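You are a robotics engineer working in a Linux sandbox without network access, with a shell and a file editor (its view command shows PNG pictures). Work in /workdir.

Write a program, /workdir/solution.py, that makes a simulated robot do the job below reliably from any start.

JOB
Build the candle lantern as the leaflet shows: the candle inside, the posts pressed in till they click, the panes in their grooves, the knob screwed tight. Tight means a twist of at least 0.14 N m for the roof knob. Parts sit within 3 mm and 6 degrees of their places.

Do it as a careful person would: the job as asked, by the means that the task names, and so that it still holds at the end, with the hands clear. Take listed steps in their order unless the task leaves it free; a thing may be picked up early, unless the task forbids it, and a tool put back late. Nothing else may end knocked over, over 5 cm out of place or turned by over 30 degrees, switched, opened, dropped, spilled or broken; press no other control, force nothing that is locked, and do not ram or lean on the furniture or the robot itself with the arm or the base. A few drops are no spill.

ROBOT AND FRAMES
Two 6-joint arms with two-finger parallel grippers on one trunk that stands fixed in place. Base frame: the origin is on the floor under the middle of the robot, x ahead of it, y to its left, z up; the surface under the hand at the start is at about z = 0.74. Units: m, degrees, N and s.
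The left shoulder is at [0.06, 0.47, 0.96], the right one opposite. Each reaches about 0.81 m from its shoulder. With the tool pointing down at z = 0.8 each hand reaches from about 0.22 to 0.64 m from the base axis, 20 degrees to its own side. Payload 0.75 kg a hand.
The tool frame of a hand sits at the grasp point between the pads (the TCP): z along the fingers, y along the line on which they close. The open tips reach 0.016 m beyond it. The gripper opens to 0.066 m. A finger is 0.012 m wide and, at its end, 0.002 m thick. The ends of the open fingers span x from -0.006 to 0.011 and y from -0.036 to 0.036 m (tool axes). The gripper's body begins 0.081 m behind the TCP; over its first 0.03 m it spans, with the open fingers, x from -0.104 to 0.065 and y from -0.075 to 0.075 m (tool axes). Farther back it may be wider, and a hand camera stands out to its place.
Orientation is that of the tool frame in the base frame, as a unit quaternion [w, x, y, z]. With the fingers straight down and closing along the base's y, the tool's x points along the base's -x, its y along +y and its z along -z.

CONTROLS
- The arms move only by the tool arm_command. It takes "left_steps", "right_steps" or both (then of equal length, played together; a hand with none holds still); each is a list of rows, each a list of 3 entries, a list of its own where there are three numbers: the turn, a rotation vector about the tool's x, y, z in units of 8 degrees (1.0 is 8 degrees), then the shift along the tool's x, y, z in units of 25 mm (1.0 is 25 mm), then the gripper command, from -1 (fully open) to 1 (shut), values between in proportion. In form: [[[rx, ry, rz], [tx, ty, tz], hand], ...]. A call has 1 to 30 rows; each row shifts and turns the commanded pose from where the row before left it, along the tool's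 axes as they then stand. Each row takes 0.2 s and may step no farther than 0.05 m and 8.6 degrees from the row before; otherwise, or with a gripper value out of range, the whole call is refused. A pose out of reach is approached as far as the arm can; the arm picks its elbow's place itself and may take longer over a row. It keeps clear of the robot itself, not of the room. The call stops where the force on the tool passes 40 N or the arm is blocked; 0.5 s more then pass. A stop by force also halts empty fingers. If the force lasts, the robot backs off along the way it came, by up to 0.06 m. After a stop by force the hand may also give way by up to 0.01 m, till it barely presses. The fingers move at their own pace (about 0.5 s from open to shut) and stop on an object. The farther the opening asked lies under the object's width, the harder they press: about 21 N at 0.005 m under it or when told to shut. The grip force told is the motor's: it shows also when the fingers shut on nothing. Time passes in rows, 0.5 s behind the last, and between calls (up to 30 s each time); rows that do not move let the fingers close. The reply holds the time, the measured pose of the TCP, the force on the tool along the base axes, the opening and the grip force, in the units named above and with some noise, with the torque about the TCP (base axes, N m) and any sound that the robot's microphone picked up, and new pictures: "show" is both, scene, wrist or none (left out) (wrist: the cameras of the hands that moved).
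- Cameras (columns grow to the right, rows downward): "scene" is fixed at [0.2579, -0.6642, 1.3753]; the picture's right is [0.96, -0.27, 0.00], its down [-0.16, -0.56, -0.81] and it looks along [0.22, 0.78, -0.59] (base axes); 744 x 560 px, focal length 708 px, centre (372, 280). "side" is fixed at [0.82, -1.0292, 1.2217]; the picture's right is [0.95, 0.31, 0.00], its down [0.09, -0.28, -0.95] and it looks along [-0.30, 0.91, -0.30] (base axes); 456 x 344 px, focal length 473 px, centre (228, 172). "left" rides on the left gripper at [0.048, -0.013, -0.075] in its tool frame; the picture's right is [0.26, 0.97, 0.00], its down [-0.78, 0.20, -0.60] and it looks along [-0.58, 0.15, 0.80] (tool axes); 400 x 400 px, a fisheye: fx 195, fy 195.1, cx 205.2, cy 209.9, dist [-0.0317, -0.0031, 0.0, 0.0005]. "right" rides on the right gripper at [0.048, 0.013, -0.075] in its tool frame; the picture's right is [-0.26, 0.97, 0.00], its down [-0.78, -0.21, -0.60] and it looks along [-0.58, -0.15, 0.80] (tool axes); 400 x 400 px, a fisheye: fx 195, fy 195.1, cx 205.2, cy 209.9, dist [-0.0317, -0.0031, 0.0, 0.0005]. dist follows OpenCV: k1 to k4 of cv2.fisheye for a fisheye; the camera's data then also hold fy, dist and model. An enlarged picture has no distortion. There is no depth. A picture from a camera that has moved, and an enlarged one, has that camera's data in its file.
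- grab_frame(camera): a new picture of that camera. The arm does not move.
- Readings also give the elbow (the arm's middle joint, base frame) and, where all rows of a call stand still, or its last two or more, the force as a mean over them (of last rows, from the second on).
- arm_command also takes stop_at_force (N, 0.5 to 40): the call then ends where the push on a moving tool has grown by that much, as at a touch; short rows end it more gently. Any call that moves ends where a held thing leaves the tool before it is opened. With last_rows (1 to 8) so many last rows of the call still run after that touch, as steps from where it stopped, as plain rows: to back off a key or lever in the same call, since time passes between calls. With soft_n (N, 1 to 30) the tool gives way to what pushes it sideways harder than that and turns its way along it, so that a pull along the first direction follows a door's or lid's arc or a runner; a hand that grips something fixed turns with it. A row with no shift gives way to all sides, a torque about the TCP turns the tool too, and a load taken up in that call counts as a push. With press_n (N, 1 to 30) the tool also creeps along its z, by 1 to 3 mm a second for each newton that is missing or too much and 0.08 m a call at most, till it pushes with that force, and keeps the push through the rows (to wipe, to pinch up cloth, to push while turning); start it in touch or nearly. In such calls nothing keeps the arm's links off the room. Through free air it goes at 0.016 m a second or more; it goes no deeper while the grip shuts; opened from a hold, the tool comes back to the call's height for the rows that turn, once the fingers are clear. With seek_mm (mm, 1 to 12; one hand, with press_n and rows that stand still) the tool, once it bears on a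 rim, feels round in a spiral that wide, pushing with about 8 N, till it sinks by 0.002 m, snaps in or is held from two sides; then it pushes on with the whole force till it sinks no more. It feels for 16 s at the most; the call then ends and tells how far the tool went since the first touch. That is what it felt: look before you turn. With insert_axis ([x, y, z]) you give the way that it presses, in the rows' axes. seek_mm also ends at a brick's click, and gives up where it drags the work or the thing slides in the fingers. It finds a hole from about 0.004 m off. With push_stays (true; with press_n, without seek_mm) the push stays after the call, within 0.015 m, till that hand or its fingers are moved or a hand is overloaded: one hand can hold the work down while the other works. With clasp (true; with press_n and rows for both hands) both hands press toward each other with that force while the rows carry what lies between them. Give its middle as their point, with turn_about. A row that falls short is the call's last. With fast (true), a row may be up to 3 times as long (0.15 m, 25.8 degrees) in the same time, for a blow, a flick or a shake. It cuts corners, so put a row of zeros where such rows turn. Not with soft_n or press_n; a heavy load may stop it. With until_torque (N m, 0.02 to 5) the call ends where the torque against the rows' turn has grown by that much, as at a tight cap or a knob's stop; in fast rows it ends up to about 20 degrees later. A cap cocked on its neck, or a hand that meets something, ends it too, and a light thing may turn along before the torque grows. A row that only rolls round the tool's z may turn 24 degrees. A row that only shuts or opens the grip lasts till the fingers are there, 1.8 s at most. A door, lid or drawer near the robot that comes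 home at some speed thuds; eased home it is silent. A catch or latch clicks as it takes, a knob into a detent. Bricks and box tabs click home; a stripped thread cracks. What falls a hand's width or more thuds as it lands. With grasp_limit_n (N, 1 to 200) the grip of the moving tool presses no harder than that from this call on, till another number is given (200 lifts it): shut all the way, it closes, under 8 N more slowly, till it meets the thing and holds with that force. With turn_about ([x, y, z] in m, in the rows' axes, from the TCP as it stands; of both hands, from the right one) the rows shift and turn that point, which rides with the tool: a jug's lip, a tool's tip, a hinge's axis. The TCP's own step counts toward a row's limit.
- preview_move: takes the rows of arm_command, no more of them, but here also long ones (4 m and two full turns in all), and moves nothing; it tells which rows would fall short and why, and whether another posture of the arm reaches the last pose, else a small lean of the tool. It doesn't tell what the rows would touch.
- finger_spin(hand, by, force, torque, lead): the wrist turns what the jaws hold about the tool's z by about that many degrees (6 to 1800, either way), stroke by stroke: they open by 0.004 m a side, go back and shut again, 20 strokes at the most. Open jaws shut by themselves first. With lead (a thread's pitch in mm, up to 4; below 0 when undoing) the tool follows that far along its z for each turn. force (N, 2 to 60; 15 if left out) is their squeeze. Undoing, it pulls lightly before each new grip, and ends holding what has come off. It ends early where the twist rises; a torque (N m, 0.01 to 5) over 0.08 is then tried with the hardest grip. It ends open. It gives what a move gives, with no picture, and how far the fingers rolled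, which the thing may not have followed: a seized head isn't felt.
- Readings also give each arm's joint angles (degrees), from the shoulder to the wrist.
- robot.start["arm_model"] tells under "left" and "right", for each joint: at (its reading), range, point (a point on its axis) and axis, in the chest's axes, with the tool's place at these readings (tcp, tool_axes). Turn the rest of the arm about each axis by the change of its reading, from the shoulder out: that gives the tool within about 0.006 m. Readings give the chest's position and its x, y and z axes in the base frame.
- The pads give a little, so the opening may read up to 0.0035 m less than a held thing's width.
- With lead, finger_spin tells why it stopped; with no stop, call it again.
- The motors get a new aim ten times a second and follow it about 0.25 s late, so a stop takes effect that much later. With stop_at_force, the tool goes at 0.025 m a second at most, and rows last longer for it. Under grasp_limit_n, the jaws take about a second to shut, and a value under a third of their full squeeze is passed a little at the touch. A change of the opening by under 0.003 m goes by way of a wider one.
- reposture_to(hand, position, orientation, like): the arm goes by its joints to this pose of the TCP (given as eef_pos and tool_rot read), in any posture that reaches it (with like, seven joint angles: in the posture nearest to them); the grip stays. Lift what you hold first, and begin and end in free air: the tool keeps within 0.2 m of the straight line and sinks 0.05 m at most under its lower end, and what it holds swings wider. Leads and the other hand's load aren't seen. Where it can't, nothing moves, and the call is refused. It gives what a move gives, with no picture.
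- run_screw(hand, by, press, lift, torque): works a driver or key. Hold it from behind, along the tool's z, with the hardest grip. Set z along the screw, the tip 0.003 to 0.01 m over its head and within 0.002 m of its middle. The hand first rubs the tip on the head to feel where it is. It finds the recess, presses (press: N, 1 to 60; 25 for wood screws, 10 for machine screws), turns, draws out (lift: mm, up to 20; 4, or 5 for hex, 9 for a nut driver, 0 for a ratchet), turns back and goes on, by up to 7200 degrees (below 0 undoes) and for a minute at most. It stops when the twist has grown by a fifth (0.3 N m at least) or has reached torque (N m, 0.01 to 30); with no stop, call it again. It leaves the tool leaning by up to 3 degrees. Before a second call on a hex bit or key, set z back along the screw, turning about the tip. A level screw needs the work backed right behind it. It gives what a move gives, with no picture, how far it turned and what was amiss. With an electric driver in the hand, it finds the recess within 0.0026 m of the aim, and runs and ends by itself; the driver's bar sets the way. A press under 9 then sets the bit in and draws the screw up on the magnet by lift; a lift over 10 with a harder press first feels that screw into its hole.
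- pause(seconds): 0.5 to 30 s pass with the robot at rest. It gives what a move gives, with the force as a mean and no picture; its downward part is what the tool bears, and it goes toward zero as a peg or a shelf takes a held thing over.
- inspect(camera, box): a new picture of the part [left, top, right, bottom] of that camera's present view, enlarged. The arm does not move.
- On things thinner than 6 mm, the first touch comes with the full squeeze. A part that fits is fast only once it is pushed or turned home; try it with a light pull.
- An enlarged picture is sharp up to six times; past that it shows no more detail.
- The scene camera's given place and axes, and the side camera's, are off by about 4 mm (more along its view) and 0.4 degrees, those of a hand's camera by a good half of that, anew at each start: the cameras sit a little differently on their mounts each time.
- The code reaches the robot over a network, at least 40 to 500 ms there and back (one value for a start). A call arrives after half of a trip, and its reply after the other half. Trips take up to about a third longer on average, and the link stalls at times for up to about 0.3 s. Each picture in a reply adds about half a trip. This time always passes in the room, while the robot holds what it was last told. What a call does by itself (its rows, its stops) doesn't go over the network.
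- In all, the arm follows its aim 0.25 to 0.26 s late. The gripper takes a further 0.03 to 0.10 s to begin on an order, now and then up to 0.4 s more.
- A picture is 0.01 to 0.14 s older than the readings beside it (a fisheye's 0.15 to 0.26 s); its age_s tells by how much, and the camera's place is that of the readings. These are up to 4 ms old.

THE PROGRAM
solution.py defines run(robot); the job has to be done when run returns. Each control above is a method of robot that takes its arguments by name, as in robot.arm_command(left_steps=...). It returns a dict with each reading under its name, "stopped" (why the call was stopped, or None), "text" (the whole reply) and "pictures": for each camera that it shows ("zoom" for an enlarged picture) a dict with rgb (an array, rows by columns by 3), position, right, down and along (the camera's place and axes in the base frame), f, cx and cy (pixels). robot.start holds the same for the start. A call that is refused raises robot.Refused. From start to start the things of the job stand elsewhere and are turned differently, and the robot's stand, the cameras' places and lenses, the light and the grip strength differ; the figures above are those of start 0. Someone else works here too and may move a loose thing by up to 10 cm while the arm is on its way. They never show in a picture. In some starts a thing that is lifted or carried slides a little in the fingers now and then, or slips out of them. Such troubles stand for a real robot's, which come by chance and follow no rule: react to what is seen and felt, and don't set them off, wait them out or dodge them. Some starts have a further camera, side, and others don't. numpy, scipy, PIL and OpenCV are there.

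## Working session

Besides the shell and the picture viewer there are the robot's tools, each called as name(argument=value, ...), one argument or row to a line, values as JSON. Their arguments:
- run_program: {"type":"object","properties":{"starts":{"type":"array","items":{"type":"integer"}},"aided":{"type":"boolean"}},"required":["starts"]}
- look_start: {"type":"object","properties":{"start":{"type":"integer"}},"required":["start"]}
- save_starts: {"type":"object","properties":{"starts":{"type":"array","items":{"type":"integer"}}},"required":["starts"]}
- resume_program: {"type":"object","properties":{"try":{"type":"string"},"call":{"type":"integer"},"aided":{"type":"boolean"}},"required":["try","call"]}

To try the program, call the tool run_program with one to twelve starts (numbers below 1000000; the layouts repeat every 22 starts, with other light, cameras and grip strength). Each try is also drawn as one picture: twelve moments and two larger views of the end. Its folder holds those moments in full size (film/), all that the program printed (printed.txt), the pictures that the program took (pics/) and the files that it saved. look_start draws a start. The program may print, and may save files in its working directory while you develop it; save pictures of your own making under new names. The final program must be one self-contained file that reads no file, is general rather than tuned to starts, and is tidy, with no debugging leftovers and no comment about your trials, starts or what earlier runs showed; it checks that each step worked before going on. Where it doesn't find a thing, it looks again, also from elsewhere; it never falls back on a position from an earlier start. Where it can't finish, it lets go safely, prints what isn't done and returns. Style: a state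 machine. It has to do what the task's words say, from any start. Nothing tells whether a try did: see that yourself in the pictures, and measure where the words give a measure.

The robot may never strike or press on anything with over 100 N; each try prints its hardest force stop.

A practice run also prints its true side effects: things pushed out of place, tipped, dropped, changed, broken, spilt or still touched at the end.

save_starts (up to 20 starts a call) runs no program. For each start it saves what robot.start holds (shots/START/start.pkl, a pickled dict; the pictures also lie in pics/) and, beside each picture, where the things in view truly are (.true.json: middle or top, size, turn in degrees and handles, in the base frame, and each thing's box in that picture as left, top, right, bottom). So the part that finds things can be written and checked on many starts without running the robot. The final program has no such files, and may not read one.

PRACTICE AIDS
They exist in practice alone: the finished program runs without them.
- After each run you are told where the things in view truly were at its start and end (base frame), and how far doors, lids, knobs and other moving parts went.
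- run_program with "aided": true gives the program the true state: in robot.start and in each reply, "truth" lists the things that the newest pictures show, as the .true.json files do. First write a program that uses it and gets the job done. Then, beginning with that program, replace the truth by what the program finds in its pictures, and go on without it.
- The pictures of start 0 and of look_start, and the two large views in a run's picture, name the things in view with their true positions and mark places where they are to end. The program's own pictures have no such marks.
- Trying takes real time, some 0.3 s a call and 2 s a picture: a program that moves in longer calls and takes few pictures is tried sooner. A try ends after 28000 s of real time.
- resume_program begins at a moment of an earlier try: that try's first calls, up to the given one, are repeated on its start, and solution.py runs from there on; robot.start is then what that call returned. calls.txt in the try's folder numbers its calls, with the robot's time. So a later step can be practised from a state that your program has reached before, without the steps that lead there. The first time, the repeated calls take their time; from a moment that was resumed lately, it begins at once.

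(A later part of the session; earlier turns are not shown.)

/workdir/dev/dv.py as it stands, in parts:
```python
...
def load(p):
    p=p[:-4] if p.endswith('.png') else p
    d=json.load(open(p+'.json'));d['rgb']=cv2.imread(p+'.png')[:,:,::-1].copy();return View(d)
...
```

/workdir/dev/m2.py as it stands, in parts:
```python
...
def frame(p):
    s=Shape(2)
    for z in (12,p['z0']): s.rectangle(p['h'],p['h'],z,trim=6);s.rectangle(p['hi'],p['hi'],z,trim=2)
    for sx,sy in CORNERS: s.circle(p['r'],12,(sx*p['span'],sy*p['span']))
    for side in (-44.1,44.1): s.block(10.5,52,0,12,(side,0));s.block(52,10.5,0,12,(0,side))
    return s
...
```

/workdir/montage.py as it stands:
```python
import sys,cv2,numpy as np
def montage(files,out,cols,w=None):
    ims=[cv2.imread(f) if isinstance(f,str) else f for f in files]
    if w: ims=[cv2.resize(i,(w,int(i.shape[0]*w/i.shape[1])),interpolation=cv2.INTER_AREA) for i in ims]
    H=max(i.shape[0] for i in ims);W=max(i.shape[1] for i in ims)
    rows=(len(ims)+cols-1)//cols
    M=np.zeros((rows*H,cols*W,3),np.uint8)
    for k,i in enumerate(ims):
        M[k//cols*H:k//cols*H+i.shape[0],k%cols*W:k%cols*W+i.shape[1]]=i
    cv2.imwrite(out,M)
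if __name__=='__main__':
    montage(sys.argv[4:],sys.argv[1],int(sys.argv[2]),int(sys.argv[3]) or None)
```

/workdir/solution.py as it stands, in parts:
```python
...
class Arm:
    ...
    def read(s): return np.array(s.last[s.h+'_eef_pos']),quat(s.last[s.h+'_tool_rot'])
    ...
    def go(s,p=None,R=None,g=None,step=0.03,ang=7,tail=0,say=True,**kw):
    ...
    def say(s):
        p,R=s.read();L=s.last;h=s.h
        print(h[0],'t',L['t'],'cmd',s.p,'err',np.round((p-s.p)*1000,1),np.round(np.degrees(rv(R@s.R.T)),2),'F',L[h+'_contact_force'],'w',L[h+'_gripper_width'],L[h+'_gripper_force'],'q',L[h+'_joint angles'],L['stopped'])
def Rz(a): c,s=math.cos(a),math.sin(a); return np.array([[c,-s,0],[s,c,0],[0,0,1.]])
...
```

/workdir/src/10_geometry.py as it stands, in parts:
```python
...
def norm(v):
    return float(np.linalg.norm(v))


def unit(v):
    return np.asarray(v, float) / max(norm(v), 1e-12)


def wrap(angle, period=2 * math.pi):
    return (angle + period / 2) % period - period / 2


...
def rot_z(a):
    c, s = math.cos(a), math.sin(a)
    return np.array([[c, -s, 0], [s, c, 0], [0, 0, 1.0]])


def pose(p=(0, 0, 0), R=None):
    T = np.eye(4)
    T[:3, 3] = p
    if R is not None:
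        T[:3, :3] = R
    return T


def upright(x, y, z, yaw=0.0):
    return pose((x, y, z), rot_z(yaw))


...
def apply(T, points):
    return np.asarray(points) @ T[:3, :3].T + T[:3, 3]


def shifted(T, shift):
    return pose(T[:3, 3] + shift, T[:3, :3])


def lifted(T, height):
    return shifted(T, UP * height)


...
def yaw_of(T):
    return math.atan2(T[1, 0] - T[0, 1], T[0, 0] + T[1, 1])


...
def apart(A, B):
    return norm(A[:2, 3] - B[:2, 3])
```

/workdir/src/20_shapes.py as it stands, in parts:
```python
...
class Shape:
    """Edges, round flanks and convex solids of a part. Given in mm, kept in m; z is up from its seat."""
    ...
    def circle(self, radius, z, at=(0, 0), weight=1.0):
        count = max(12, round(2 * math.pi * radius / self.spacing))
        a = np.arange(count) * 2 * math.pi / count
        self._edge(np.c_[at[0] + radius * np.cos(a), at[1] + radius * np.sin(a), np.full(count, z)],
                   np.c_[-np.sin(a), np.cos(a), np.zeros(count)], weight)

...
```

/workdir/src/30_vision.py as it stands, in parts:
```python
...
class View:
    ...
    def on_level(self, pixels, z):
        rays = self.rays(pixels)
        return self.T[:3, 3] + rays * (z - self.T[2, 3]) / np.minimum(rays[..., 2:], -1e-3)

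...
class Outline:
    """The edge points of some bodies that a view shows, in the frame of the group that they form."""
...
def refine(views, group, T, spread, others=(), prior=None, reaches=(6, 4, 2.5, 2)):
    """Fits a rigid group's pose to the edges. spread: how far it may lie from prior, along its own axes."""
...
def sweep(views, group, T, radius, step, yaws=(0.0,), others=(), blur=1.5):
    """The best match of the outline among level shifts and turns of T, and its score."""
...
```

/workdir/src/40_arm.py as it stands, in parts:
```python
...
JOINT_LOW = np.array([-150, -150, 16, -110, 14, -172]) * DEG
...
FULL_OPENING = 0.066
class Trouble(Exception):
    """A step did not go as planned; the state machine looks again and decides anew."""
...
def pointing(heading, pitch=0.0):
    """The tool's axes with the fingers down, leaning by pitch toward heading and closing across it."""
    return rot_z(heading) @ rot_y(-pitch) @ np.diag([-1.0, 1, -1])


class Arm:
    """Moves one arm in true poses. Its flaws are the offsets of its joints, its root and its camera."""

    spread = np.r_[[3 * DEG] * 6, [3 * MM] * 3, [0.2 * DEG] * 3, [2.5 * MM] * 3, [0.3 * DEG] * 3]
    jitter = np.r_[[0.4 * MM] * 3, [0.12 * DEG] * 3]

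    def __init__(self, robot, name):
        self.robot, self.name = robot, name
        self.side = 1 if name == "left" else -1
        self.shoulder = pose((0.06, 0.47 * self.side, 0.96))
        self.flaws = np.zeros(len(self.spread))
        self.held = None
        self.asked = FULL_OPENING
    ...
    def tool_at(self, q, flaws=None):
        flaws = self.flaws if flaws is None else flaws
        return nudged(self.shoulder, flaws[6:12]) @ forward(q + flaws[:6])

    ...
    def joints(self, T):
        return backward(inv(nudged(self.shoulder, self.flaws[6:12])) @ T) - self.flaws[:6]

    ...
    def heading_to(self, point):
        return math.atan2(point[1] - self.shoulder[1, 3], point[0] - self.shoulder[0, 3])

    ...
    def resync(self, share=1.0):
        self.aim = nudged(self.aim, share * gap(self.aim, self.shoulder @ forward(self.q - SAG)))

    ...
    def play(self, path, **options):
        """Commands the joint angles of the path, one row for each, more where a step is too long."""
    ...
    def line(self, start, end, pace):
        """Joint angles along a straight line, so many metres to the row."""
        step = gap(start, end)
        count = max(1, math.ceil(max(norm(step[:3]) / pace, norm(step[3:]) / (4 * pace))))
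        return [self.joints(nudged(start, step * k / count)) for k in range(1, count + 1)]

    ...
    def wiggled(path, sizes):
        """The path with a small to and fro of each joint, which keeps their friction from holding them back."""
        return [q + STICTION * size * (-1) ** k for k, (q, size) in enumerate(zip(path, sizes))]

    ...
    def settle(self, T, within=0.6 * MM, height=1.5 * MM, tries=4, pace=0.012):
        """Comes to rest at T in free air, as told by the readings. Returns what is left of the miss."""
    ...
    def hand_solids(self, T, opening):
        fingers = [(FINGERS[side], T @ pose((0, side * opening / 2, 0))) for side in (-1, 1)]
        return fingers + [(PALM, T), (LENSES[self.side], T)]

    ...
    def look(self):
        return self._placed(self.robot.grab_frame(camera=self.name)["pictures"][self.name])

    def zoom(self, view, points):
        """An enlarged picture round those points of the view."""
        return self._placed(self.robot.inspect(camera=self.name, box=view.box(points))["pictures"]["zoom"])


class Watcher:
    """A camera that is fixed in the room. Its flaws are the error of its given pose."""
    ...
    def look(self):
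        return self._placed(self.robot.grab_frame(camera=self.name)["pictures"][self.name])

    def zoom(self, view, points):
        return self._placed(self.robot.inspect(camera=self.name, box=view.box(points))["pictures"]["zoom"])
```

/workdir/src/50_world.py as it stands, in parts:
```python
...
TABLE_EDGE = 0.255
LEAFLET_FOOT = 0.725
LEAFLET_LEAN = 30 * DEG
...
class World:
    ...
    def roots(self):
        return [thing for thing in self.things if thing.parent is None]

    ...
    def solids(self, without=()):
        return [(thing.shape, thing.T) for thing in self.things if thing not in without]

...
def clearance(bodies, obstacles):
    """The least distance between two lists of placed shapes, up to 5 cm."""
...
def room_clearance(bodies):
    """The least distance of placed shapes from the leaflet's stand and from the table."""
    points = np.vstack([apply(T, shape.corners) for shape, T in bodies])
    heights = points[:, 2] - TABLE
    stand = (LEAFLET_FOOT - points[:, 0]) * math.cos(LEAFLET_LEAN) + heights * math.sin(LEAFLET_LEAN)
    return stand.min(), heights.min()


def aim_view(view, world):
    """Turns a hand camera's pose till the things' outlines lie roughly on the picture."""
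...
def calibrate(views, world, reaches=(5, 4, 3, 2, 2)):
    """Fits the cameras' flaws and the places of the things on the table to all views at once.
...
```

```bash
cd /workdir && sed -i 's/jitter = np.r_\[\[0.4 \* MM\] \* 3, \[0.12 \* DEG\] \* 3\]/jitter = np.r_[[0.25 * MM] * 3, [0.07 * DEG] * 3]/' src/40_arm.py
cat > src/60_plan.py <<'EOF'


# ---------------------------------------------------------------- grasps and paths

class Grip:
    """How a part is held and set in (mm, degrees).

    width: across the pads; height: of the pinch on the part; depth: of the pinch along the fingers from the TCP;
    folds: the part's symmetry about its axis; sink: how far it slides into its seat; offsets: of the pinch sideways.
    """

    def __init__(self, width, height, depth, folds, pitches, sink, offsets=(0,), play=14):
        self.width, self.height, self.depth, self.sink = width * MM, height * MM, depth * MM, sink * MM
        self.turns = np.arange(folds) * 2 * math.pi / folds
        self.pitches = np.array(pitches) * DEG
        self.offsets = np.array(offsets) * MM
        self.opening = min(FULL_OPENING, self.width + play * MM)

    def tool(self, pitch, offset):
        """The tool's pose in the part's frame."""
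        corner = max(0.0, self.depth - 0.009) * math.sin(pitch)
        return pose((0, offset, self.height + corner), pointing(0, pitch)) @ pose((-1 * MM, 0, -self.depth))


ROUND = 18
GRIPS = {
    "base": Grip(42.3, 20.0, 16, 4, (0, 10, 20, 30, 40), 0, offsets=(-44.85, 44.85), play=12),
    "socket": Grip(46, 12, 11, ROUND, (0, 10, 20, 30, 40), RECESS_DEPTH),
    "candle": Grip(39, 42, 2, ROUND, (0, 10, 20, 30, 40), 14, play=18),
    "post": Grip(18, 72, 2, 4, (0, 10, 20, 30, 40), TENON, play=12),
    "pane": Grip(3, 80, 2, 2, (0, 10, 20, 30, 40), POST_TOP, play=17),
    "frame": Grip(22, 7, 11, 4, (0, 10, 20, 30, 40), 9, offsets=(-44, 44)),
    "roof": Grip(34, 46, 8, 4, (0, 10, 20, 30, 40), SPIGOT, play=18),
    "knob": Grip(26.6, 14.5, 8, ROUND, (0, 10, 20, 30, 40, 50), 9, play=16),
}


class Carry:
    """A planned move of a part: the arm, the tool's pose in the part's frame, and where the part is to go."""

    def __init__(self, merit, arm, grasp, goal):
        self.merit, self.arm, self.grasp, self.goal = merit, arm, grasp, goal


def spun(T, angle):
    return T @ pose(R=rot_z(angle))


def best_stance(arm, tools, rise, opening, obstacles, above=0.0):
    """Of the tool poses, the one with the most reach to spare and room around it, up to rise above it.

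    Returns its merit, from 0 to 1, and its number, or None if none has a merit above the given one.
    """
    ranked = []
    for k, T in enumerate(tools):
        slack = min(arm.slack(T), arm.slack(lifted(T, rise)))
        sideways = abs(wrap(arm.joints(T)[5])) / math.pi
        if slack > 0:
            ranked.append((min(1.0, 0.3 + slack / (28 * DEG)) * (1 - 0.25 * sideways ** 2), k))
    best = None
    for ease, k in sorted(ranked, reverse=True):
        room = 1.0
        for height in (0.0, 0.025, 0.06):
            if ease * room > above:
                hand = arm.hand_solids(lifted(tools[k], height), opening)
                stand, table = room_clearance(hand[2:])
                room = min(room, (clearance(hand[:2], obstacles) + 0.001) / 0.012,
                           (min(clearance(hand[2:], obstacles), stand, table) - 0.004) / 0.016)
        if ease * room > above:
            above, best = ease * room, (ease * room, k)
    return best


def plan_carry(world, arms, thing, goals, sink, pitches=None, supports=()):
    """The best way to take the thing to one of the goals; supports are things that the fingers may come near."""
    grip = GRIPS[thing.kind]
    obstacles = world.solids([thing, *supports])
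    best = None
    for pitch in grip.pitches if pitches is None else pitches:
        liking = 1 - 0.5 * pitch
        for arm in arms:
            for offset in grip.offsets:
                tool = grip.tool(pitch, offset)
                grasps = [spun(np.eye(4), angle) @ tool for angle in grip.turns]
                floor = max(0.08, best.merit / liking if best else 0)
                take = best_stance(arm, [thing.T @ grasp for grasp in grasps], 0.045, grip.opening, obstacles, floor)
                if take is None:
                    continue
                ends = [spun(goal, angle) for goal in goals for angle in grip.turns]
                leave = best_stance(arm, [end @ tool for end in ends], sink + 0.02, grip.opening, obstacles, floor)
                if leave is not None:
                    best = Carry(min(take[0], leave[0]) * liking, arm, grasps[take[1]],
                                 spun(ends[leave[1]], -grip.turns[take[1]]))
    return best


def within_reach(arm, T):
    """T, drawn toward the shoulder as far as the arm needs."""
    for _ in range(60):
        if arm.joints(T)[2] > JOINT_LOW[2]:
            break
        T = shifted(T, unit((arm.shoulder[:3, 3] - T[:3, 3]) * (1, 1, 0)) * 0.004)
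    return T


def plan_path(world, arm, goal, pace):
    """Joint angles that lead up, over and down to goal, no higher than the things in the way demand."""
    start = arm.tool
    held = [thing for thing in world.things if thing.root.parent is arm]
    obstacles = world.solids(held)

    def room(T):
        bodies = arm.hand_solids(T, arm.asked if not held else arm.opening)
        bodies += [(thing.shape, T @ inv(start) @ thing.T) for thing in held]
        return min(clearance(bodies, obstacles), *room_clearance(bodies))

    needed = min(0.03, 0.9 * max(room(start), 0.01), 0.9 * max(room(goal), 0.01))
    best = None
    for height in np.arange(min(start[2, 3], goal[2, 3]), 1.13, 0.025):
        up, down = (within_reach(arm, lifted(T, max(0.0, height - T[2, 3]))) for T in (start, goal))
        first, last = arm.joints(up), arm.joints(down)
        count = 1 + int(max(norm(up[:3, 3] - down[:3, 3]) / pace, np.abs(last - first).max() / (4 * pace)))
        shares = (1 - np.cos(np.linspace(0, math.pi, count + 3)[1:])) / 4 + np.linspace(0, 0.5, count + 3)[1:]
        over = [first + (last - first) * share for share in shares]
        spare = 1.0
        for q, share in zip(over, shares):
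            far = min(share, 1 - share) * norm(up[:3, 3] - down[:3, 3])
            spare = min(spare, room(arm.tool_at(q)) - min(0.03, needed + 0.3 * far))
            if spare < (best[0] if best else -1.0):
                break
        else:
            best = (spare, arm.line(start, up, pace) + over + arm.line(down, goal, 0.6 * pace))
            if spare >= 0:
                break
    return best[1] if best else arm.line(start, goal, 0.6 * pace)
EOF
cat > src/70_work.py <<'EOF'


# ---------------------------------------------------------------- handling

ON_TABLE = np.r_[0.01, 0.01, 0.3 * MM, 0.1 * DEG, 0.1 * DEG, 6 * DEG]
IN_HAND = np.r_[3 * MM, 0.8 * MM, 3 * MM, 1.5 * DEG, 6 * DEG, 1.5 * DEG]
SURVEY = ((0.40, 0.22, 0.99, 0, 25), (0.50, 0.16, 0.97, -35, 15), (0.36, 0.10, 1.00, 40, 30), (0.47, 0.02, 0.98, 5, 35),
          (0.33, 0.03, 0.98, -30, 15), (0.54, 0.24, 1.00, 30, 5), (0.42, 0.14, 1.02, -55, 25))


class Worker:
    """The two arms, the room's camera and the picture of the table that they share."""

    def __init__(self, robot):
        self.robot = robot
        self.arms = [Arm(robot, "left"), Arm(robot, "right")]
        self.scene = Watcher(robot, "scene")
        self.world = World()

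    def other(self, arm):
        return self.arms[arm is self.arms[0]]

    def rest_pose(self, arm):
        return pose((0.30, 0.70 * arm.side, 1.03), pointing(35 * DEG * arm.side))

    def park(self, arm):
        if apart(arm.tool, self.rest_pose(arm)) > 0.05:
            arm.play(plan_path(self.world, arm, self.rest_pose(arm), 0.04))

    def travel(self, arm, goal):
        self.park(self.other(arm))
        path = plan_path(self.world, arm, goal, 0.025 if arm.held else 0.04)
        arm.play(path + path[-1:] * 2)

    def survey_views(self, arm):
        views = []
        for x, y, z, heading, pitch in SURVEY:
            point = (x, y * arm.side, z)
            self.travel(arm, pose(point, pointing(arm.heading_to(point) + heading * DEG * arm.side, pitch * DEG)))
            views.append(arm.look())
        return views

    def track(self, views, thing):
        """Brings the place of a thing on the table, with all that rides on it, up to date."""
        root = thing.root
        group, others = self.world.group(root)
        fit = refine(views, group, root.T, ON_TABLE, others)
        if fit.support < 0.6:
            start, _ = sweep(views, group, root.T, 0.02, 0.001, np.arange(-9, 10, 3) * DEG, others)
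            fit = max(fit, refine(views, group, start, ON_TABLE, others), key=lambda f: f.support)
        if fit.support < 0.55 or fit.count < 15:
            raise Trouble(f"the {root.kind} is not where it was")
        root.put(upright(*fit.T[:2, 3], TABLE, yaw_of(fit.T)))
        return fit

    def check_hold(self, arm, views):
        """Brings the held part's place in the fingers up to date."""
        thing = arm.held
        fit = refine(views, [(thing.shape, thing.local)], arm.tool, IN_HAND, reaches=(10, 6, 4, 2.5, 2))
        thing.put(fit.T @ thing.local, arm)
        return fit

    def take(self, thing, carry):
        arm, grip = carry.arm, GRIPS[thing.kind]
        top = apply(thing.T, thing.shape.corners)[:, 2].max() + (0.009 if thing.kind in ("post", "roof") else 0)
        rise = max(0.04, top + 0.035 - (thing.T @ carry.grasp)[2, 3])
        arm.asked = grip.opening
        self.travel(arm, within_reach(arm, lifted(thing.T @ carry.grasp, rise)))
        self.track([arm.look()], thing)
        arm.settle(lifted(thing.T @ carry.grasp, rise - 0.012), within=2 * MM, height=3 * MM, tries=2)
        miss = arm.settle(thing.T @ carry.grasp, within=0.8 * MM, height=1.5 * MM, tries=3)
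        print("take", thing.kind, arm.name, "miss", (miss * 1000).round(1))
        arm.grip(0.0)
        print("  opening", arm.opening, arm.reply[arm.name + "_gripper_force"])
        if not -4.5 * MM < arm.opening - grip.width < 3 * MM:
            raise Trouble(f"the fingers missed the {thing.kind}")
        T = thing.T
        across = arm.tool[:3, 1] * (1, 1, 0)
        pinch = apply(T @ carry.grasp, (0, 0, 0))
        thing.put(shifted(T, across * (across @ (arm.tool[:3, 3] - pinch))), arm)
        arm.held = thing

    def raise_held(self, arm, height):
        start = arm.tool
        path = arm.line(start, within_reach(arm, lifted(start, height)), 0.005)
        arm.play(arm.wiggled(path, [1.3] * len(path)) + path[-1:] * 2)

    def let_go(self, arm, T, parent=None):
        thing = arm.held
        arm.grip(GRIPS[thing.kind].opening)
        thing.put(T, parent)
        arm.held = None
        top = apply(T, thing.shape.corners)[:, 2].max()
        start = arm.tool
        arm.resync()
        path = arm.line(start, within_reach(arm, lifted(start, max(0.03, top + 0.045 - start[2, 3]))), 0.01)
        arm.play(arm.wiggled(path, [1.3] * len(path)) + path[-1:] * 2)
EOF
cat > dev/harness.py <<'EOF'


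# ================================================================ DEV
import pickle, time, os, traceback
np.set_printoptions(precision=4, suppress=True, linewidth=200)
class Counting:
    def __init__(s, r): s._r = r; s.start = r.start; s.n = 0; s.last = r.start; s.truth = {}; s.note(r.start)
    def note(s, out):
        if out.get("truth"): s.truth = out["truth"]
    def __getattr__(s, k):
        if k.startswith("_"): raise AttributeError(k)
        f = getattr(s._r, k)
        if k == "Refused": return f
        def g(**a):
            out = f(**a); s.n += 1; s.note(out)
            if "t" in out: s.last = out
            txt = out.get("text", "")
            extra = [l for l in txt.split("\n") if l and not l.startswith(("t:", "left_", "right_", "chest", "truth", "It is shown", "Shown", "Picture")) and k not in ("grab_frame", "inspect")]
            if extra: print("   #%d %s: %s" % (s.n, k, " | ".join(extra)[:400]))
            return out
        return g
NAMES = {'lantern base':'base','candle socket':'socket','red pillar candle':'candle','amber glass pane':'pane','top frame':'frame','lantern roof':'roof','lantern post':'post','roof knob':'knob','post rack':'post rack','pane rack':'pane rack'}
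def things_of(t): return t["things"] if isinstance(t, dict) else t
def say_truth(rob, kind):
    rob.grab_frame(camera="scene")
    for t in things_of(rob.truth):
        if NAMES.get(t["name"]) in kind: print("   TRUE", t["name"], t["centre"], t["yaw"], "tilt", t["tilt"], t["foot_top_z"])
def seed_world(w, rob):
    seen = {}
    for t in things_of(rob.truth):
        n = NAMES.get(t["name"])
        if n and n not in ("post", "pane") and not w.one(n): w.add(n, upright(*t["centre"][:2], TABLE, t["yaw"] * DEG))
    r = w.one("post rack")
    if r and not w.one("post"):
        for sx, sy in CORNERS: w.add("post", r.T @ pose(np.array([sx*RACK_SPAN, sy*RACK_SPAN, RACK_TOP])*MM), r)
    r = w.one("pane rack")
    if r and not w.one("pane"):
        for y in SLOTS: w.add("pane", r.T @ pose(np.array([0, y, SLOT_FLOOR])*MM), r)
def show(T): return f"[{T[0,3]*1000:.1f} {T[1,3]*1000:.1f} {T[2,3]*1000:.1f}] yaw {yaw_of(T)/DEG:.1f} lean {np.round(T[:2,2]/DEG,1)}"
def fmt(g): return f"{np.round(g[:3]*1000,2)} {np.round(g[3:]/DEG,2)}"
_pic = [0]
def overlay(view, items, tag, others=()):
    sc = 2 if view.width <= 400 else 1.2
    im = cv2.resize(view.rgb[:, :, ::-1], None, fx=sc, fy=sc, interpolation=cv2.INTER_CUBIC)
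    for k, (g, T) in enumerate(items):
        for p in Outline(view, g, T, others).pixels:
            cv2.circle(im, tuple(np.rint(((p+.5)*sc-.5)*16).astype(int)), 14, [(255,255,0),(0,255,0),(255,0,255)][k%3], -1, cv2.LINE_AA, 4)
    _pic[0] += 1; cv2.putText(im, f"{_pic[0]} {tag}", (5, 22), 0, .7, (255, 255, 255), 2); cv2.imwrite(f"v{_pic[0]:03d}.jpg", im)
def snap(w, point, tag, r=0.05):
    v = w.scene.look(); z = w.scene.zoom(v, np.array(point) + np.array([[r,r,r],[-r,-r,-r],[r,-r,0],[-r,r,0]]))
    overlay(z, [], tag)
def dump(w, tag):
    objs = [w] + w.arms + [w.scene]; rob = w.robot
    for o in objs: o.robot = None
    rep = [a.reply for a in w.arms]
    for a in w.arms: a.reply = {k: v for k, v in a.reply.items() if k not in ("pictures",)}
    class P(pickle.Pickler):
        def persistent_id(s, o):
            if isinstance(o, Shape): return ("shape", next(k for k, v in SHAPES.items() if v is o))
            if isinstance(o, type) and globals().get(o.__name__) is o and o.__module__ == Shape.__module__: return ("class", o.__name__)
    with open(f"state_{rob.n}.pkl", "wb") as f: P(f).dump(w)
    for o in objs: o.robot = rob
    print(f"== state {rob.n} {tag} t={rob.last.get('t')} cpu={time.process_time():.0f}")
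def undump(data, rob):
    import io
    class U(pickle.Unpickler):
        def persistent_load(s, pid): return SHAPES[pid[1]] if pid[0] == "shape" else globals()[pid[1]]
    w = U(io.BytesIO(data)).load()
    for o in [w] + w.arms + [w.scene]: o.robot = rob
    return w
EOF
cat > build.py <<'EOF'
"""build.py [experiment.py [run_dir call]] : writes solution.py"""
import glob,sys,base64
s=''.join(open(f).read() for f in sorted(glob.glob('/workdir/src/*.py')))
if len(sys.argv)>1:
    s+=open('/workdir/dev/harness.py').read()
    if len(sys.argv)>2:
        s+="import base64\nSTATE=base64.b64decode(%r)\nCALL=%s\n"%(base64.b64encode(open(f'/workdir/runs/{sys.argv[2]}/state_{sys.argv[3]}.pkl','rb').read()),sys.argv[3])
    else: s+="STATE=None\nCALL=0\n"
    s+=open(sys.argv[1]).read()
compile(s,'solution.py','exec')
open('/workdir/solution.py','w').write(s)
EOF
cat > dev/x1.py <<'EOF'
def begin(rob):
    w = Worker(rob); seed_world(w.world, rob)
    for a in w.arms: w.park(a)
    sv = w.scene.look(); seed_world(w.world, rob); views = []
    for a in w.arms[::-1]: views += w.survey_views(a)
    for v in views: aim_view(v, w.world)
    sup = calibrate(views, w.world); print({r.kind: np.round(s, 2).tolist() for r, s in sup.items()})
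    for a in w.arms: print(a.name, (a.flaws/np.r_[[DEG]*6,[MM]*3,[DEG]*3,[MM]*3,[DEG]*3]).round(1))
    for r in w.world.roots(): print(r.kind, show(r.T))
    return w
def run(robot):
    rob = Counting(robot); w = begin(rob); dump(w, "calibrated")
    base = w.world.one("base")
    goal = upright(0.375, 0.02, TABLE, 0)
    c = plan_carry(w.world, w.arms, base, [goal], 0.0); arm = c.arm
    print("plan", c.merit, arm.name, show(base.T @ c.grasp), show(c.goal))
    w.take(base, c); snap(w, arm.tool[:3, 3], "base grip"); say_truth(rob, ["base"])
    path = arm.line(arm.tool, lifted(c.goal @ inv(base.local), -0.002), 0.008)
    arm.play(arm.wiggled(path, [1.3]*len(path)) + path[-1:]*2); print(show(base.T), arm.force, arm.opening); snap(w, arm.tool[:3, 3], "dragged"); say_truth(rob, ["base"])
    T = base.T; w.let_go(arm, upright(*T[:2, 3], TABLE, yaw_of(T)))
    v = arm.look(); f = w.track([v], base); print(f.support, show(base.T)); overlay(v, [(w.world.group(base)[0], base.T)], "base")
    dump(w, "dragged")
EOF
python3 build.py dev/x1.py
```

```text
(no output)
```

run_program(
  starts=[2],
  aided=true,
)

```text
start 2: the program crashed; ended at 3 s after 1 calls; force stops 1, the hardest at 40 N; side effects: none; picture: runs/010_start2/film.png
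truly, at the start (base frame, m): lantern base middle [0.442, 0.034, 0.752], turned 68.0 degrees; candle socket middle [0.299, -0.071, 0.748], turned 113.0 degrees; red pillar candle middle [0.295, -0.246, 0.771], turned -87.0 degrees; amber glass pane middle [0.532, 0.209, 0.796], turned -76.0 degrees; amber glass pane middle [0.574, 0.219, 0.796], turned -76.0 degrees; amber glass pane middle [0.613, 0.228, 0.796], turned -76.0 degrees; amber glass pane middle [0.649, 0.237, 0.796], turned -76.0 degrees; top frame middle [0.464, -0.138, 0.746], turned -1.0 degrees; lantern roof middle [0.615, -0.168, 0.772], turned -163.0 degrees; lantern post middle [0.3, 0.224, 0.809], turned -65.0 degrees; lantern post middle [0.325, 0.17, 0.809], turned -65.0 degrees; lantern post middle [0.355, 0.249, 0.809], turned -65.0 degrees; lantern post middle [0.38, 0.195, 0.809], turned -65.0 degrees; roof knob middle [0.645, 0.033, 0.751], turned -47.0 degrees; post rack middle [0.34, 0.209, 0.75], turned -65.0 degrees; pane rack middle [0.592, 0.223, 0.752], turned -76.0 degrees
truly, at the end (base frame, m): lantern base middle [0.442, 0.034, 0.752], turned 68.0 degrees; candle socket middle [0.299, -0.071, 0.748], turned 113.0 degrees; red pillar candle middle [0.295, -0.246, 0.771], turned -87.0 degrees; amber glass pane middle [0.532, 0.209, 0.796], turned -76.0 degrees; amber glass pane middle [0.574, 0.219, 0.796], turned -76.0 degrees; amber glass pane middle [0.613, 0.228, 0.796], turned -76.0 degrees; amber glass pane middle [0.649, 0.237, 0.796], turned -76.0 degrees; top frame middle [0.464, -0.138, 0.746], turned -1.0 degrees; lantern roof middle [0.615, -0.168, 0.772], turned -163.0 degrees; lantern post middle [0.3, 0.224, 0.809], turned -65.0 degrees; lantern post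 middle [0.325, 0.17, 0.809], turned -65.0 degrees; lantern post middle [0.355, 0.249, 0.809], turned -65.0 degrees; lantern post middle [0.38, 0.195, 0.809], turned -65.0 degrees; roof knob middle [0.645, 0.033, 0.751], turned -47.0 degrees; post rack middle [0.34, 0.209, 0.75], turned -65.0 degrees; pane rack middle [0.592, 0.223, 0.752], turned -76.0 degrees
   #1 arm_command: left joints allow a turn about the tool's z of: [170.0, -170.0] | stops so far: 1, the hardest at 40 N | stopped in row 11 (left hand): the force on the tool passed its limit at 40 N (the readings are from after the stop); the commanded pose is now the measured one
Traceback (most recent call last):
  File "solution.py", line 1267, in run
    rob = Counting(robot); w = begin(rob); dump(w, "calibrated")
                               ~~~~~^^^^^
  File "solution.py", line 1258, in begin
    for a in w.arms: w.park(a)
                     ~~~~~~^^^
  File "solution.py", line 1114, in park
    arm.play(plan_path(self.world, arm, self.rest_pose(arm), 0.04))
    ~~~~~~~~^^^^^^^^^^^^^^^^^^^^^^^^^^^^^^^^^^^^^^^^^^^^^^^^^^^^^^^
  File "solution.py", line 718, in play
    self._send(rows, options)
    ~~~~~~~~~~^^^^^^^^^^^^^^^
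  File "solution.py", line 726, in _send
    raise Trouble(f"the {self.name} arm stopped: {self.reply['stopped']}")
<run_path>.Trouble: the left arm stopped: stopped in row 11 (left hand): the force on the tool passed its limit at 40 N (the readings are from after the stop); the commanded pose is now the measured one
```

View /workdir/runs/010_start2/film.png

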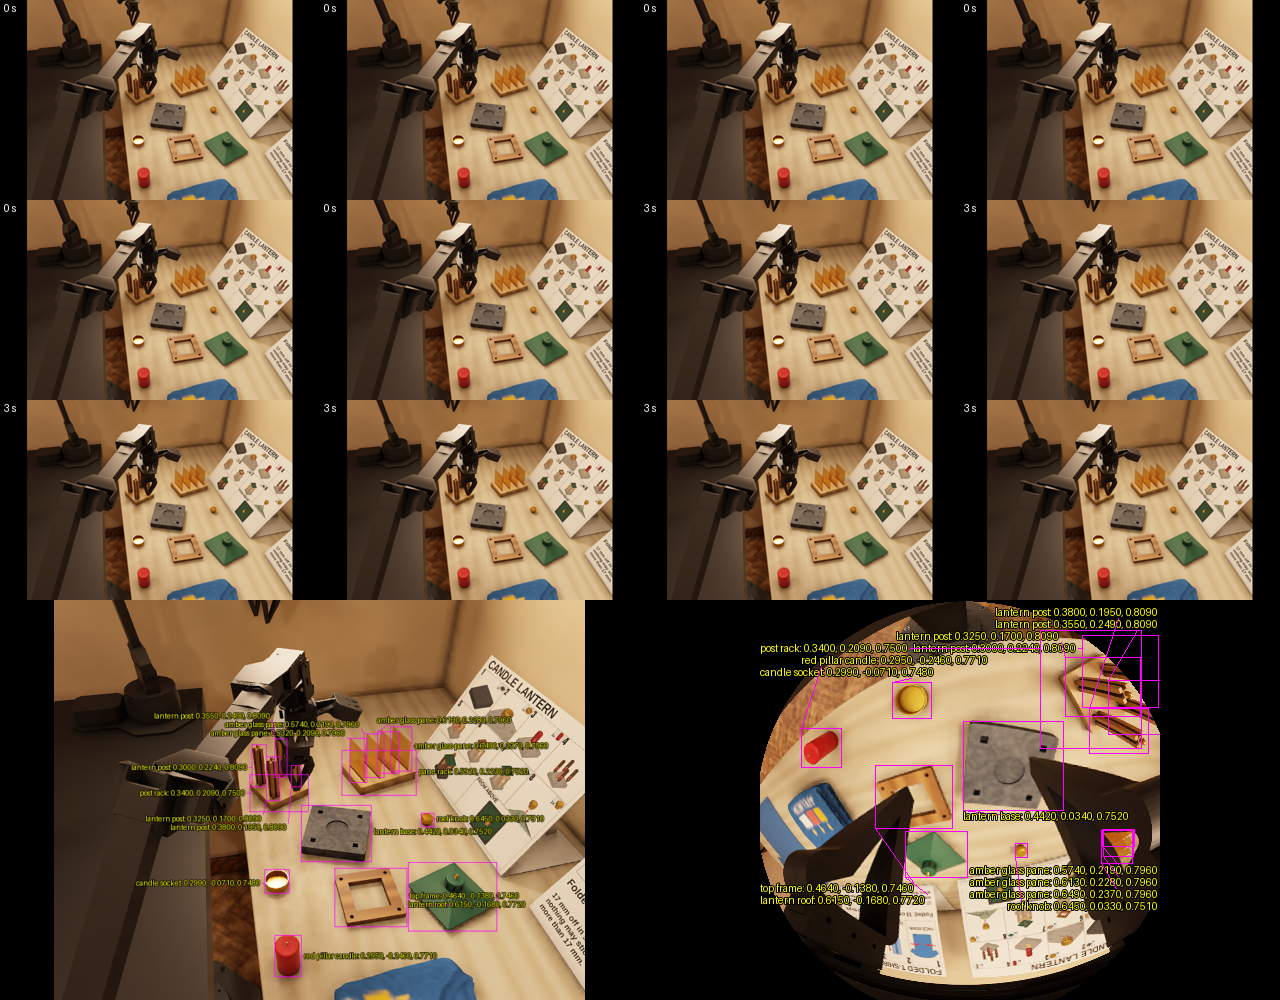

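```bash
cd /workdir && wc -l src/*.py; cat > dev/t.py <<'EOF'
exec(open('/workdir/dev/dv.py').read())
for s,pts in ((5,[(610,235),(470,60),(690,380),(620,545)]),(16,[(700,530),(500,330)]),(0,[(196,170),(520,128)]),(1,[(345,112),(650,150)])):
    v=load(f'shots/{s}/pics/000_scene');print(s,v.on_level(np.array(pts,float),.74).round(3).tolist())
v=load('shots/5/pics/000_scene');print(v.on_level(np.array([[730,375],[600,555]],float),.74))
v=load('shots/4/pics/000_scene');print(v.on_level(np.array([[437,118],[700,245]],float),.74))
EOF
python3 dev/t.py
```

```text
  110 src/10_geometry.py
  268 src/20_shapes.py
  224 src/30_vision.py
  204 src/40_arm.py
  145 src/50_world.py
  135 src/60_plan.py
   97 src/70_work.py
 1183 total
5 [[0.115, 0.377, 0.74], [-0.124, -0.032, 0.74], [0.293, 0.585, 0.74], [0.573, 0.585, 0.74]]
16 [[0.355, 0.596, 0.74], [0.378, 0.24, 0.74]]
0 [[0.268, 0.621, 0.74], [0.96, 0.63, 0.74]]
1 [[0.263, 0.633, 0.74], [0.909, 0.668, 0.74]]
[[0.2516 0.6341 0.74  ]
 [0.5996 0.5671 0.74  ]]
[[0.265  0.6397 0.74  ]
 [0.9302 0.6474 0.74  ]]
```

```bash
cd /workdir && python3 - <<'EOF'
p='/workdir/src/50_world.py';s=open(p).read()
s=s.replace("LEAFLET_FOOT =","LEFT_WALL = 0.61\nLEAFLET_FOOT =")
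s=s.replace('''from the leaflet's stand and from the table."""''','''from the leaflet's stand or the wall, and from the table."""''')
s=s.replace("return stand.min(), heights.min()","return min(stand.min(), LEFT_WALL - points[:, 1].max()), heights.min()")
open(p,'w').write(s)
p='/workdir/src/70_work.py';s=open(p).read()
s=s.replace("return pose((0.30, 0.70 * arm.side, 1.03), pointing(35 * DEG * arm.side))","return pose((0.28, 0.48, 1.0), pointing(0)) if arm.side > 0 else pose((0.25, -0.70, 1.0), pointing(-50 * DEG))")
open(p,'w').write(s)
p='/workdir/dev/harness.py';s=open(p).read()
s=s.replace('"left_", "right_",','"left_", "right_", "left joints", "right joints", "stops so far",')
s=s.replace('''    class P(pickle.Pickler):
        def persistent_id(s, o):
            if isinstance(o, Shape): return ("shape", next(k for k, v in SHAPES.items() if v is o))
            if isinstance(o, type) and globals().get(o.__name__) is o and o.__module__ == Shape.__module__: return ("class", o.__name__)
''','''    class P(pickle.Pickler):
        def persistent_id(s, o):
            if isinstance(o, Shape): return ("shape", next(k for k, v in SHAPES.items() if v is o))
            if isinstance(o, type) and globals().get(o.__name__) is o and o.__module__ == Shape.__module__: return ("class", o.__name__)
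''')
open(p,'w').write(s)
EOF
python3 build.py dev/x1.py
```

```text
(no output)
```

run_program(
  starts=[2],
  aided=true,
)

```text
start 2: the program ran to its end; ended at 116 s after 52 calls; force stops 0; side effects: none; picture: runs/011_start2/film.png
truly, at the start (base frame, m): lantern base middle [0.442, 0.034, 0.752], turned 68.0 degrees; candle socket middle [0.299, -0.071, 0.748], turned 113.0 degrees; red pillar candle middle [0.295, -0.246, 0.771], turned -87.0 degrees; amber glass pane middle [0.532, 0.209, 0.796], turned -76.0 degrees; amber glass pane middle [0.574, 0.219, 0.796], turned -76.0 degrees; amber glass pane middle [0.613, 0.228, 0.796], turned -76.0 degrees; amber glass pane middle [0.649, 0.237, 0.796], turned -76.0 degrees; top frame middle [0.464, -0.138, 0.746], turned -1.0 degrees; lantern roof middle [0.615, -0.168, 0.772], turned -163.0 degrees; lantern post middle [0.3, 0.224, 0.809], turned -65.0 degrees; lantern post middle [0.325, 0.17, 0.809], turned -65.0 degrees; lantern post middle [0.355, 0.249, 0.809], turned -65.0 degrees; lantern post middle [0.38, 0.195, 0.809], turned -65.0 degrees; roof knob middle [0.645, 0.033, 0.751], turned -47.0 degrees; post rack middle [0.34, 0.209, 0.75], turned -65.0 degrees; pane rack middle [0.592, 0.223, 0.752], turned -76.0 degrees
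truly, at the end (base frame, m): lantern base middle [0.39, 0.026, 0.752], turned 10.0 degrees; candle socket middle [0.299, -0.071, 0.748], turned 113.0 degrees; red pillar candle middle [0.295, -0.246, 0.771], turned -87.0 degrees; amber glass pane middle [0.532, 0.209, 0.796], turned -76.0 degrees; amber glass pane middle [0.574, 0.219, 0.796], turned -76.0 degrees; amber glass pane middle [0.613, 0.228, 0.796], turned -76.0 degrees; amber glass pane middle [0.649, 0.237, 0.796], turned -76.0 degrees; top frame middle [0.464, -0.138, 0.746], turned -1.0 degrees; lantern roof middle [0.615, -0.168, 0.772], turned -163.0 degrees; lantern post middle [0.3, 0.224, 0.809], turned -65.0 degrees; lantern post middle [0.325, 0.17, 0.809], turned -65.0 degrees; lantern post middle [0.355, 0.249, 0.809], turned -65.0 degrees; lantern post middle [0.38, 0.195, 0.809], turned -65.0 degrees; roof knob middle [0.645, 0.033, 0.751], turned -47.0 degrees; post rack middle [0.34, 0.209, 0.75], turned -65.0 degrees; pane rack middle [0.592, 0.223, 0.752], turned -76.0 degrees
{'base': [0.91, 0.97, 1.0, 1.0, 1.0, 1.0, 0.97, 0.99, 0.97, 1.0, 1.0, 0.99, 1.0, 0.96], 'socket': [0.96, 0.89, 0.91, 0.86, 0.88, 0.89, 0.89, 0.79, 0.91], 'candle': [0.9, 0.89, 0.81], 'frame': [1.0, 1.0, 1.0, 0.99, 1.0, 0.99, 0.99, 0.96, 0.93, 1.0, 1.0, 0.98, 0.96], 'roof': [0.94, 0.89, 0.85, 0.85, 0.74, 0.92, 0.89, 0.87, 0.93, 0.75, 0.9, 0.65, 0.96, 0.82], 'knob': [0.84, 0.81, 0.84, 0.9, 0.86, 0.86, 0.83, 0.85, 0.94, 0.86, 0.87, 0.88, 0.88, 0.9], 'post rack': [0.88, 0.89, 0.92, 0.82, 0.87, 0.92, 0.99, 0.87, 0.65, 1.0, 0.96], 'pane rack': [0.89, 0.91, 0.86, 0.87, 0.93, 0.84, 0.81, 0.76, 0.77, 0.86, 0.91]}
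left [-0.   0.  -0.5  0.7  1.9  1.1 -0.  -0.5  0.2 -0.   0.2 -0.   0.6 -1.4 -3.1  0.1 -0.  -0. ]
right [ 0.6 -0.1 -0.2 -1.5  0.2  2.   0.   0.5  0.  -0.1  0.1  0.  -1.4 -1.4 -0.6 -0.  -0.2 -0.1]
base [441.0 35.4 740.0] yaw 68.6 lean [0. 0.]
socket [297.6 -70.8 740.0] yaw -58.0 lean [0. 0.]
candle [294.4 -247.4 740.0] yaw -142.9 lean [0. 0.]
frame [463.1 -136.8 740.0] yaw -0.8 lean [0. 0.]
roof [614.5 -166.1 740.0] yaw -162.4 lean [0. 0.]
knob [643.7 34.5 740.0] yaw -38.9 lean [0. 0.]
post rack [337.6 210.6 740.0] yaw -65.2 lean [0. 0.]
pane rack [590.3 225.6 740.0] yaw -76.3 lean [0. 0.]
== state 33 calibrated t=74.8 cpu=6
plan 0.9877903307705013 left [458.2 76.8 776.0] yaw -90.0 lean [0. 0.] [375.0 20.0 740.0] yaw 0.0 lean [0. 0.]
take base left miss [-0.3 -0.8  0. ]
  opening 0.0426 28.4
   TRUE lantern base [0.442, 0.035, 0.752] 68.0 tilt 0 [0.74, 0.764]
[389.3 28.0 740.6] yaw 3.9 lean [-0.5  0.2] [-7.7 13.1  2.5] 0.043
   TRUE lantern base [0.392, 0.026, 0.752] 10.0 tilt 0 [0.74, 0.764]
1.0 [388.0 27.3 740.0] yaw 9.9 lean [0. 0.]
== state 52 dragged t=115.3 cpu=6
```

```bash
cd /workdir && cat > dev/x2.py <<'EOF'
def seat(x, y, z, yaw=0): return upright(x*MM, y*MM, z*MM, yaw*DEG)
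def fetch(w, thing, local, supports, pitches=None):
    base = w.world.one("base"); grip = GRIPS[thing.kind]
    c = plan_carry(w.world, w.arms, thing, [base.T @ local], grip.sink, pitches, supports); arm = c.arm
    print("plan", thing.kind, round(c.merit, 2), arm.name, show(thing.T @ c.grasp), "->", show(c.goal @ c.grasp))
    local = inv(base.T) @ c.goal
    w.take(thing, c); l0 = thing.local
    w.raise_held(arm, {"post": .03, "pane": .04}.get(thing.kind, .03))
    v = arm.look(); f = w.check_hold(arm, [v]); print("  hold", round(f.support, 2), f.count, fmt(gap(arm.tool, f.T)), "doubt", fmt(f.doubt)); overlay(v, [(G1(thing), thing.T)], "held")
    w.travel(arm, lifted(base.T @ local, grip.sink + 0.02) @ inv(thing.local))
    for k, h in enumerate((0.008, 0.005)):
        v = arm.look(); b0 = base.T; f = w.track([v], base); print("  base", round(f.support, 2), f.count, fmt(gap(b0, base.T)))
        f = w.check_hold(arm, [v]); print("  hold", round(f.support, 2), f.count, fmt(gap(arm.tool, f.T)))
        if k == 1:
            z = arm.zoom(v, apply(thing.T, thing.shape.corners)); f = w.check_hold(arm, [z]); print("  zoom hold", round(f.support, 2), f.count, fmt(gap(arm.tool, f.T)))
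            overlay(v, [(G1(thing), thing.T), (w.world.group(base)[0], base.T)], "hover"); overlay(z, [(G1(thing), thing.T), (w.world.group(base)[0], base.T)], "zoom")
        miss = arm.settle(lifted(base.T @ local, grip.sink + h) @ inv(thing.local), within=0.4*MM); print("  settle", (miss*1000).round(2), "part off", fmt(gap(base.T @ local, thing.T)))
    snap(w, apply(base.T @ local, (0, 0, grip.sink)), "hover", 0.03)
    return arm, local
def G1(t): return [(t.shape, np.eye(4))]
def lower(w, arm, local, h, pace=0.002, size=1.3):
    base = w.world.one("base"); thing = arm.held
    here = lifted(base.T @ local, gap(base.T @ local, thing.T)[2]) @ inv(thing.local)
    path = arm.line(here, lifted(base.T @ local, h) @ inv(thing.local), pace)
    arm.play(arm.wiggled(path + path[-1:]*8, np.r_[[size]*len(path), np.linspace(size, .3, 6), 0, 0]))
    print("  lower to %.1f:" % (h*1000), fmt(gap(base.T @ local, thing.T)), "F", arm.force, "open", arm.opening)
def run(robot):
    rob = Counting(robot); rob.n = CALL; w = undump(STATE, rob); W = w.world; base = W.one("base")
    for kind, z in (("socket", 20), ("candle", 22)):
        t = W.one(kind); arm, local = fetch(w, t, seat(0, 0, z), [base] + W.all("socket"))
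        lower(w, arm, local, -0.002); w.let_go(arm, base.T @ local, base); say_truth(rob, [kind, "base"]); snap(w, base.T[:3, 3] + UP*.03, kind); dump(w, kind)
    t = W.all("post")[1]; arm, local = fetch(w, t, seat(44, -44, 24), []); dump(w, "post hover")
    for h in (8, 2, -3, -8, -14): lower(w, arm, local, h*MM)
    snap(w, t.T[:3, 3], "post", .03); say_truth(rob, ["post", "base"])
EOF
python3 build.py dev/x2.py 011_start2 52
```

```text
(no output)
```

resume_program(
  try="runs/011_start2",
  call=52,
  aided=true,
)

```text
start 2: the program ran to its end; ended at 305 s after 87 calls; force stops 0; side effects: lantern post is still touched; picture: runs/012_start2/film.png
truly, at the start (base frame, m): lantern base middle [0.442, 0.034, 0.752], turned 68.0 degrees; candle socket middle [0.299, -0.071, 0.748], turned 113.0 degrees; red pillar candle middle [0.295, -0.246, 0.771], turned -87.0 degrees; amber glass pane middle [0.532, 0.209, 0.796], turned -76.0 degrees; amber glass pane middle [0.574, 0.219, 0.796], turned -76.0 degrees; amber glass pane middle [0.613, 0.228, 0.796], turned -76.0 degrees; amber glass pane middle [0.649, 0.237, 0.796], turned -76.0 degrees; top frame middle [0.464, -0.138, 0.746], turned -1.0 degrees; lantern roof middle [0.615, -0.168, 0.772], turned -163.0 degrees; lantern post middle [0.3, 0.224, 0.809], turned -65.0 degrees; lantern post middle [0.325, 0.17, 0.809], turned -65.0 degrees; lantern post middle [0.355, 0.249, 0.809], turned -65.0 degrees; lantern post middle [0.38, 0.195, 0.809], turned -65.0 degrees; roof knob middle [0.645, 0.033, 0.751], turned -47.0 degrees; post rack middle [0.34, 0.209, 0.75], turned -65.0 degrees; pane rack middle [0.592, 0.223, 0.752], turned -76.0 degrees
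truly, at the end (base frame, m): lantern base middle [0.39, 0.026, 0.752], turned 10.0 degrees; candle socket middle [0.39, 0.026, 0.768], turned 102.0 degrees; red pillar candle middle [0.353, 0.001, 0.79], turned 76.0 degrees; amber glass pane middle [0.532, 0.209, 0.796], turned -76.0 degrees; amber glass pane middle [0.574, 0.219, 0.796], turned -76.0 degrees; amber glass pane middle [0.613, 0.228, 0.796], turned -76.0 degrees; amber glass pane middle [0.649, 0.237, 0.796], turned -76.0 degrees; top frame middle [0.464, -0.138, 0.746], turned -1.0 degrees; lantern roof middle [0.615, -0.168, 0.772], turned -163.0 degrees; lantern post middle [0.298, 0.225, 0.809], turned -64.0 degrees; lantern post middle [0.325, 0.171, 0.809], turned -64.0 degrees; lantern post middle [0.441, -0.01, 0.814], turned 10.0 degrees; lantern post middle [0.379, 0.197, 0.809], turned -64.0 degrees; roof knob middle [0.645, 0.033, 0.751], turned -47.0 degrees; post rack middle [0.339, 0.211, 0.75], turned -64.0 degrees; pane rack middle [0.592, 0.223, 0.752], turned -76.0 degrees
6.8 784.1] yaw 117.1 lean [-4.5  8.9] -> [388.1 27.2 806.1] yaw 49.9 lean [6.4 7.6]
take candle right miss [0.4 0.1 1.1]
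  opening 0.0377 28.1
  hold 0.96 124 [ 0.54  0.87 -1.71] [ 0.47 -0.37 -0.07] doubt [0.25 0.18 0.45] [0.42 0.32 1.48]
  base 0.98 226 [ 0.08 -0.13  0.  ] [0.   0.   0.04]
  hold 0.98 124 [0.45 0.63 0.27] [-0.1   0.19  0.06]
  settle [0.4  0.77 3.57] part off [-0.01  1.11 18.44] [ 0.32 -0.04  0.04]
  base 0.99 217 [ 0.04 -0.09  0.  ] [ 0.    0.   -0.04]
  hold 0.88 123 [ 1.21  0.64 -0.96] [-1.05  1.32  0.23]
  zoom hold 0.83 122 [ 0.28  0.27 -0.77] [ 0.32  0.1  -0.02]
  settle [-0.21 -0.17 -0.22] part off [-0.09 -0.22 19.22] [ 0.04 -0.02  0.07]
  lower to -2.0: [-0.25 -8.05 16.05] [-2.09  0.1  -0.12] F [0.4 2.2 5.3] open 0.0377
   TRUE lantern base [0.39, 0.026, 0.752] 10.0 tilt 0 [0.74, 0.764]
   TRUE red pillar candle [0.353, 0.001, 0.79] 76.0 tilt 103 [0.762, 0.818]
== state 106 candle t=226.8 cpu=1
plan post 0.71 left [352.0 250.3 834.2] yaw -155.2 lean [-17.8  -8.2] -> [438.8 -9.6 838.2] yaw -80.1 lean [  3.4 -19.3]
take post left miss [ 0.8 -0.4  2.3]
  opening 0.0171 27.8
  hold 0.97 134 [-1.04  0.3  -1.53] [-0.52  0.24  0.13] doubt [0.83 0.27 0.79] [0.37 0.76 0.83]
  base 0.73 317 [0.39 0.93 0.  ] [ 0.    0.   -0.08]
  hold 0.95 135 [-0.62  0.39  0.68] [0.19 0.33 0.24]
  settle [ 0.03 -0.32  0.75] part off [ 0.15  0.81 19.25] [ 0.4  -0.1  -0.11]
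  base 0.69 301 [0.08 0.05 0.  ] [0.   0.   0.03]
  hold 0.96 135 [-0.03 -0.05  0.26] [ 0.2   0.5  -0.04]
  zoom hold 0.97 134 [-0.06  0.12 -0.42] [-0.11 -0.38 -0.17]
  settle [ 0.2  -0.33  2.89] part off [-0.27  0.58 14.11] [ 0.18  0.1  -0.  ]
== state 131 post hover t=286.3 cpu=2
  lower to 8.0: [-0.18  0.59 11.29] [-0.11 -0.11  0.04] F [ 0.9 -0.1 -1.5] open 0.0171
  lower to 2.0: [ 1.22 -1.29 10.25] [-0.47 -0.39  0.18] F [ 0.1 -0.4  0.1] open 0.0171
  lower to -3.0: [ 1.44 -1.7   5.35] [-0.64 -0.39  0.01] F [ 4.3 -4.1  1.9] open 0.0171
  lower to -8.0: [ 1.14 -1.86  3.64] [-0.63 -0.33  0.32] F [-4.6  5.   2.4] open 0.0171
   #136 arm_command: heard: snap
  lower to -14.0: [ 0.9  -2.29  2.24] [-0.88 -0.28 -0.03] F [-6.5  7.2  8.4] open 0.0171
   TRUE lantern base [0.39, 0.026, 0.752] 10.0 tilt 0 [0.74, 0.764]
   TRUE lantern post [0.298, 0.225, 0.809] -64.0 tilt 0 [0.748, 0.871]
   TRUE lantern post [0.325, 0.171, 0.809] -64.0 tilt 0 [0.748, 0.871]
   TRUE lantern post [0.441, -0.01, 0.814] 10.0 tilt 1 [0.752, 0.875]
   TRUE lantern post [0.379, 0.197, 0.809] -64.0 tilt 0 [0.748, 0.871]
```

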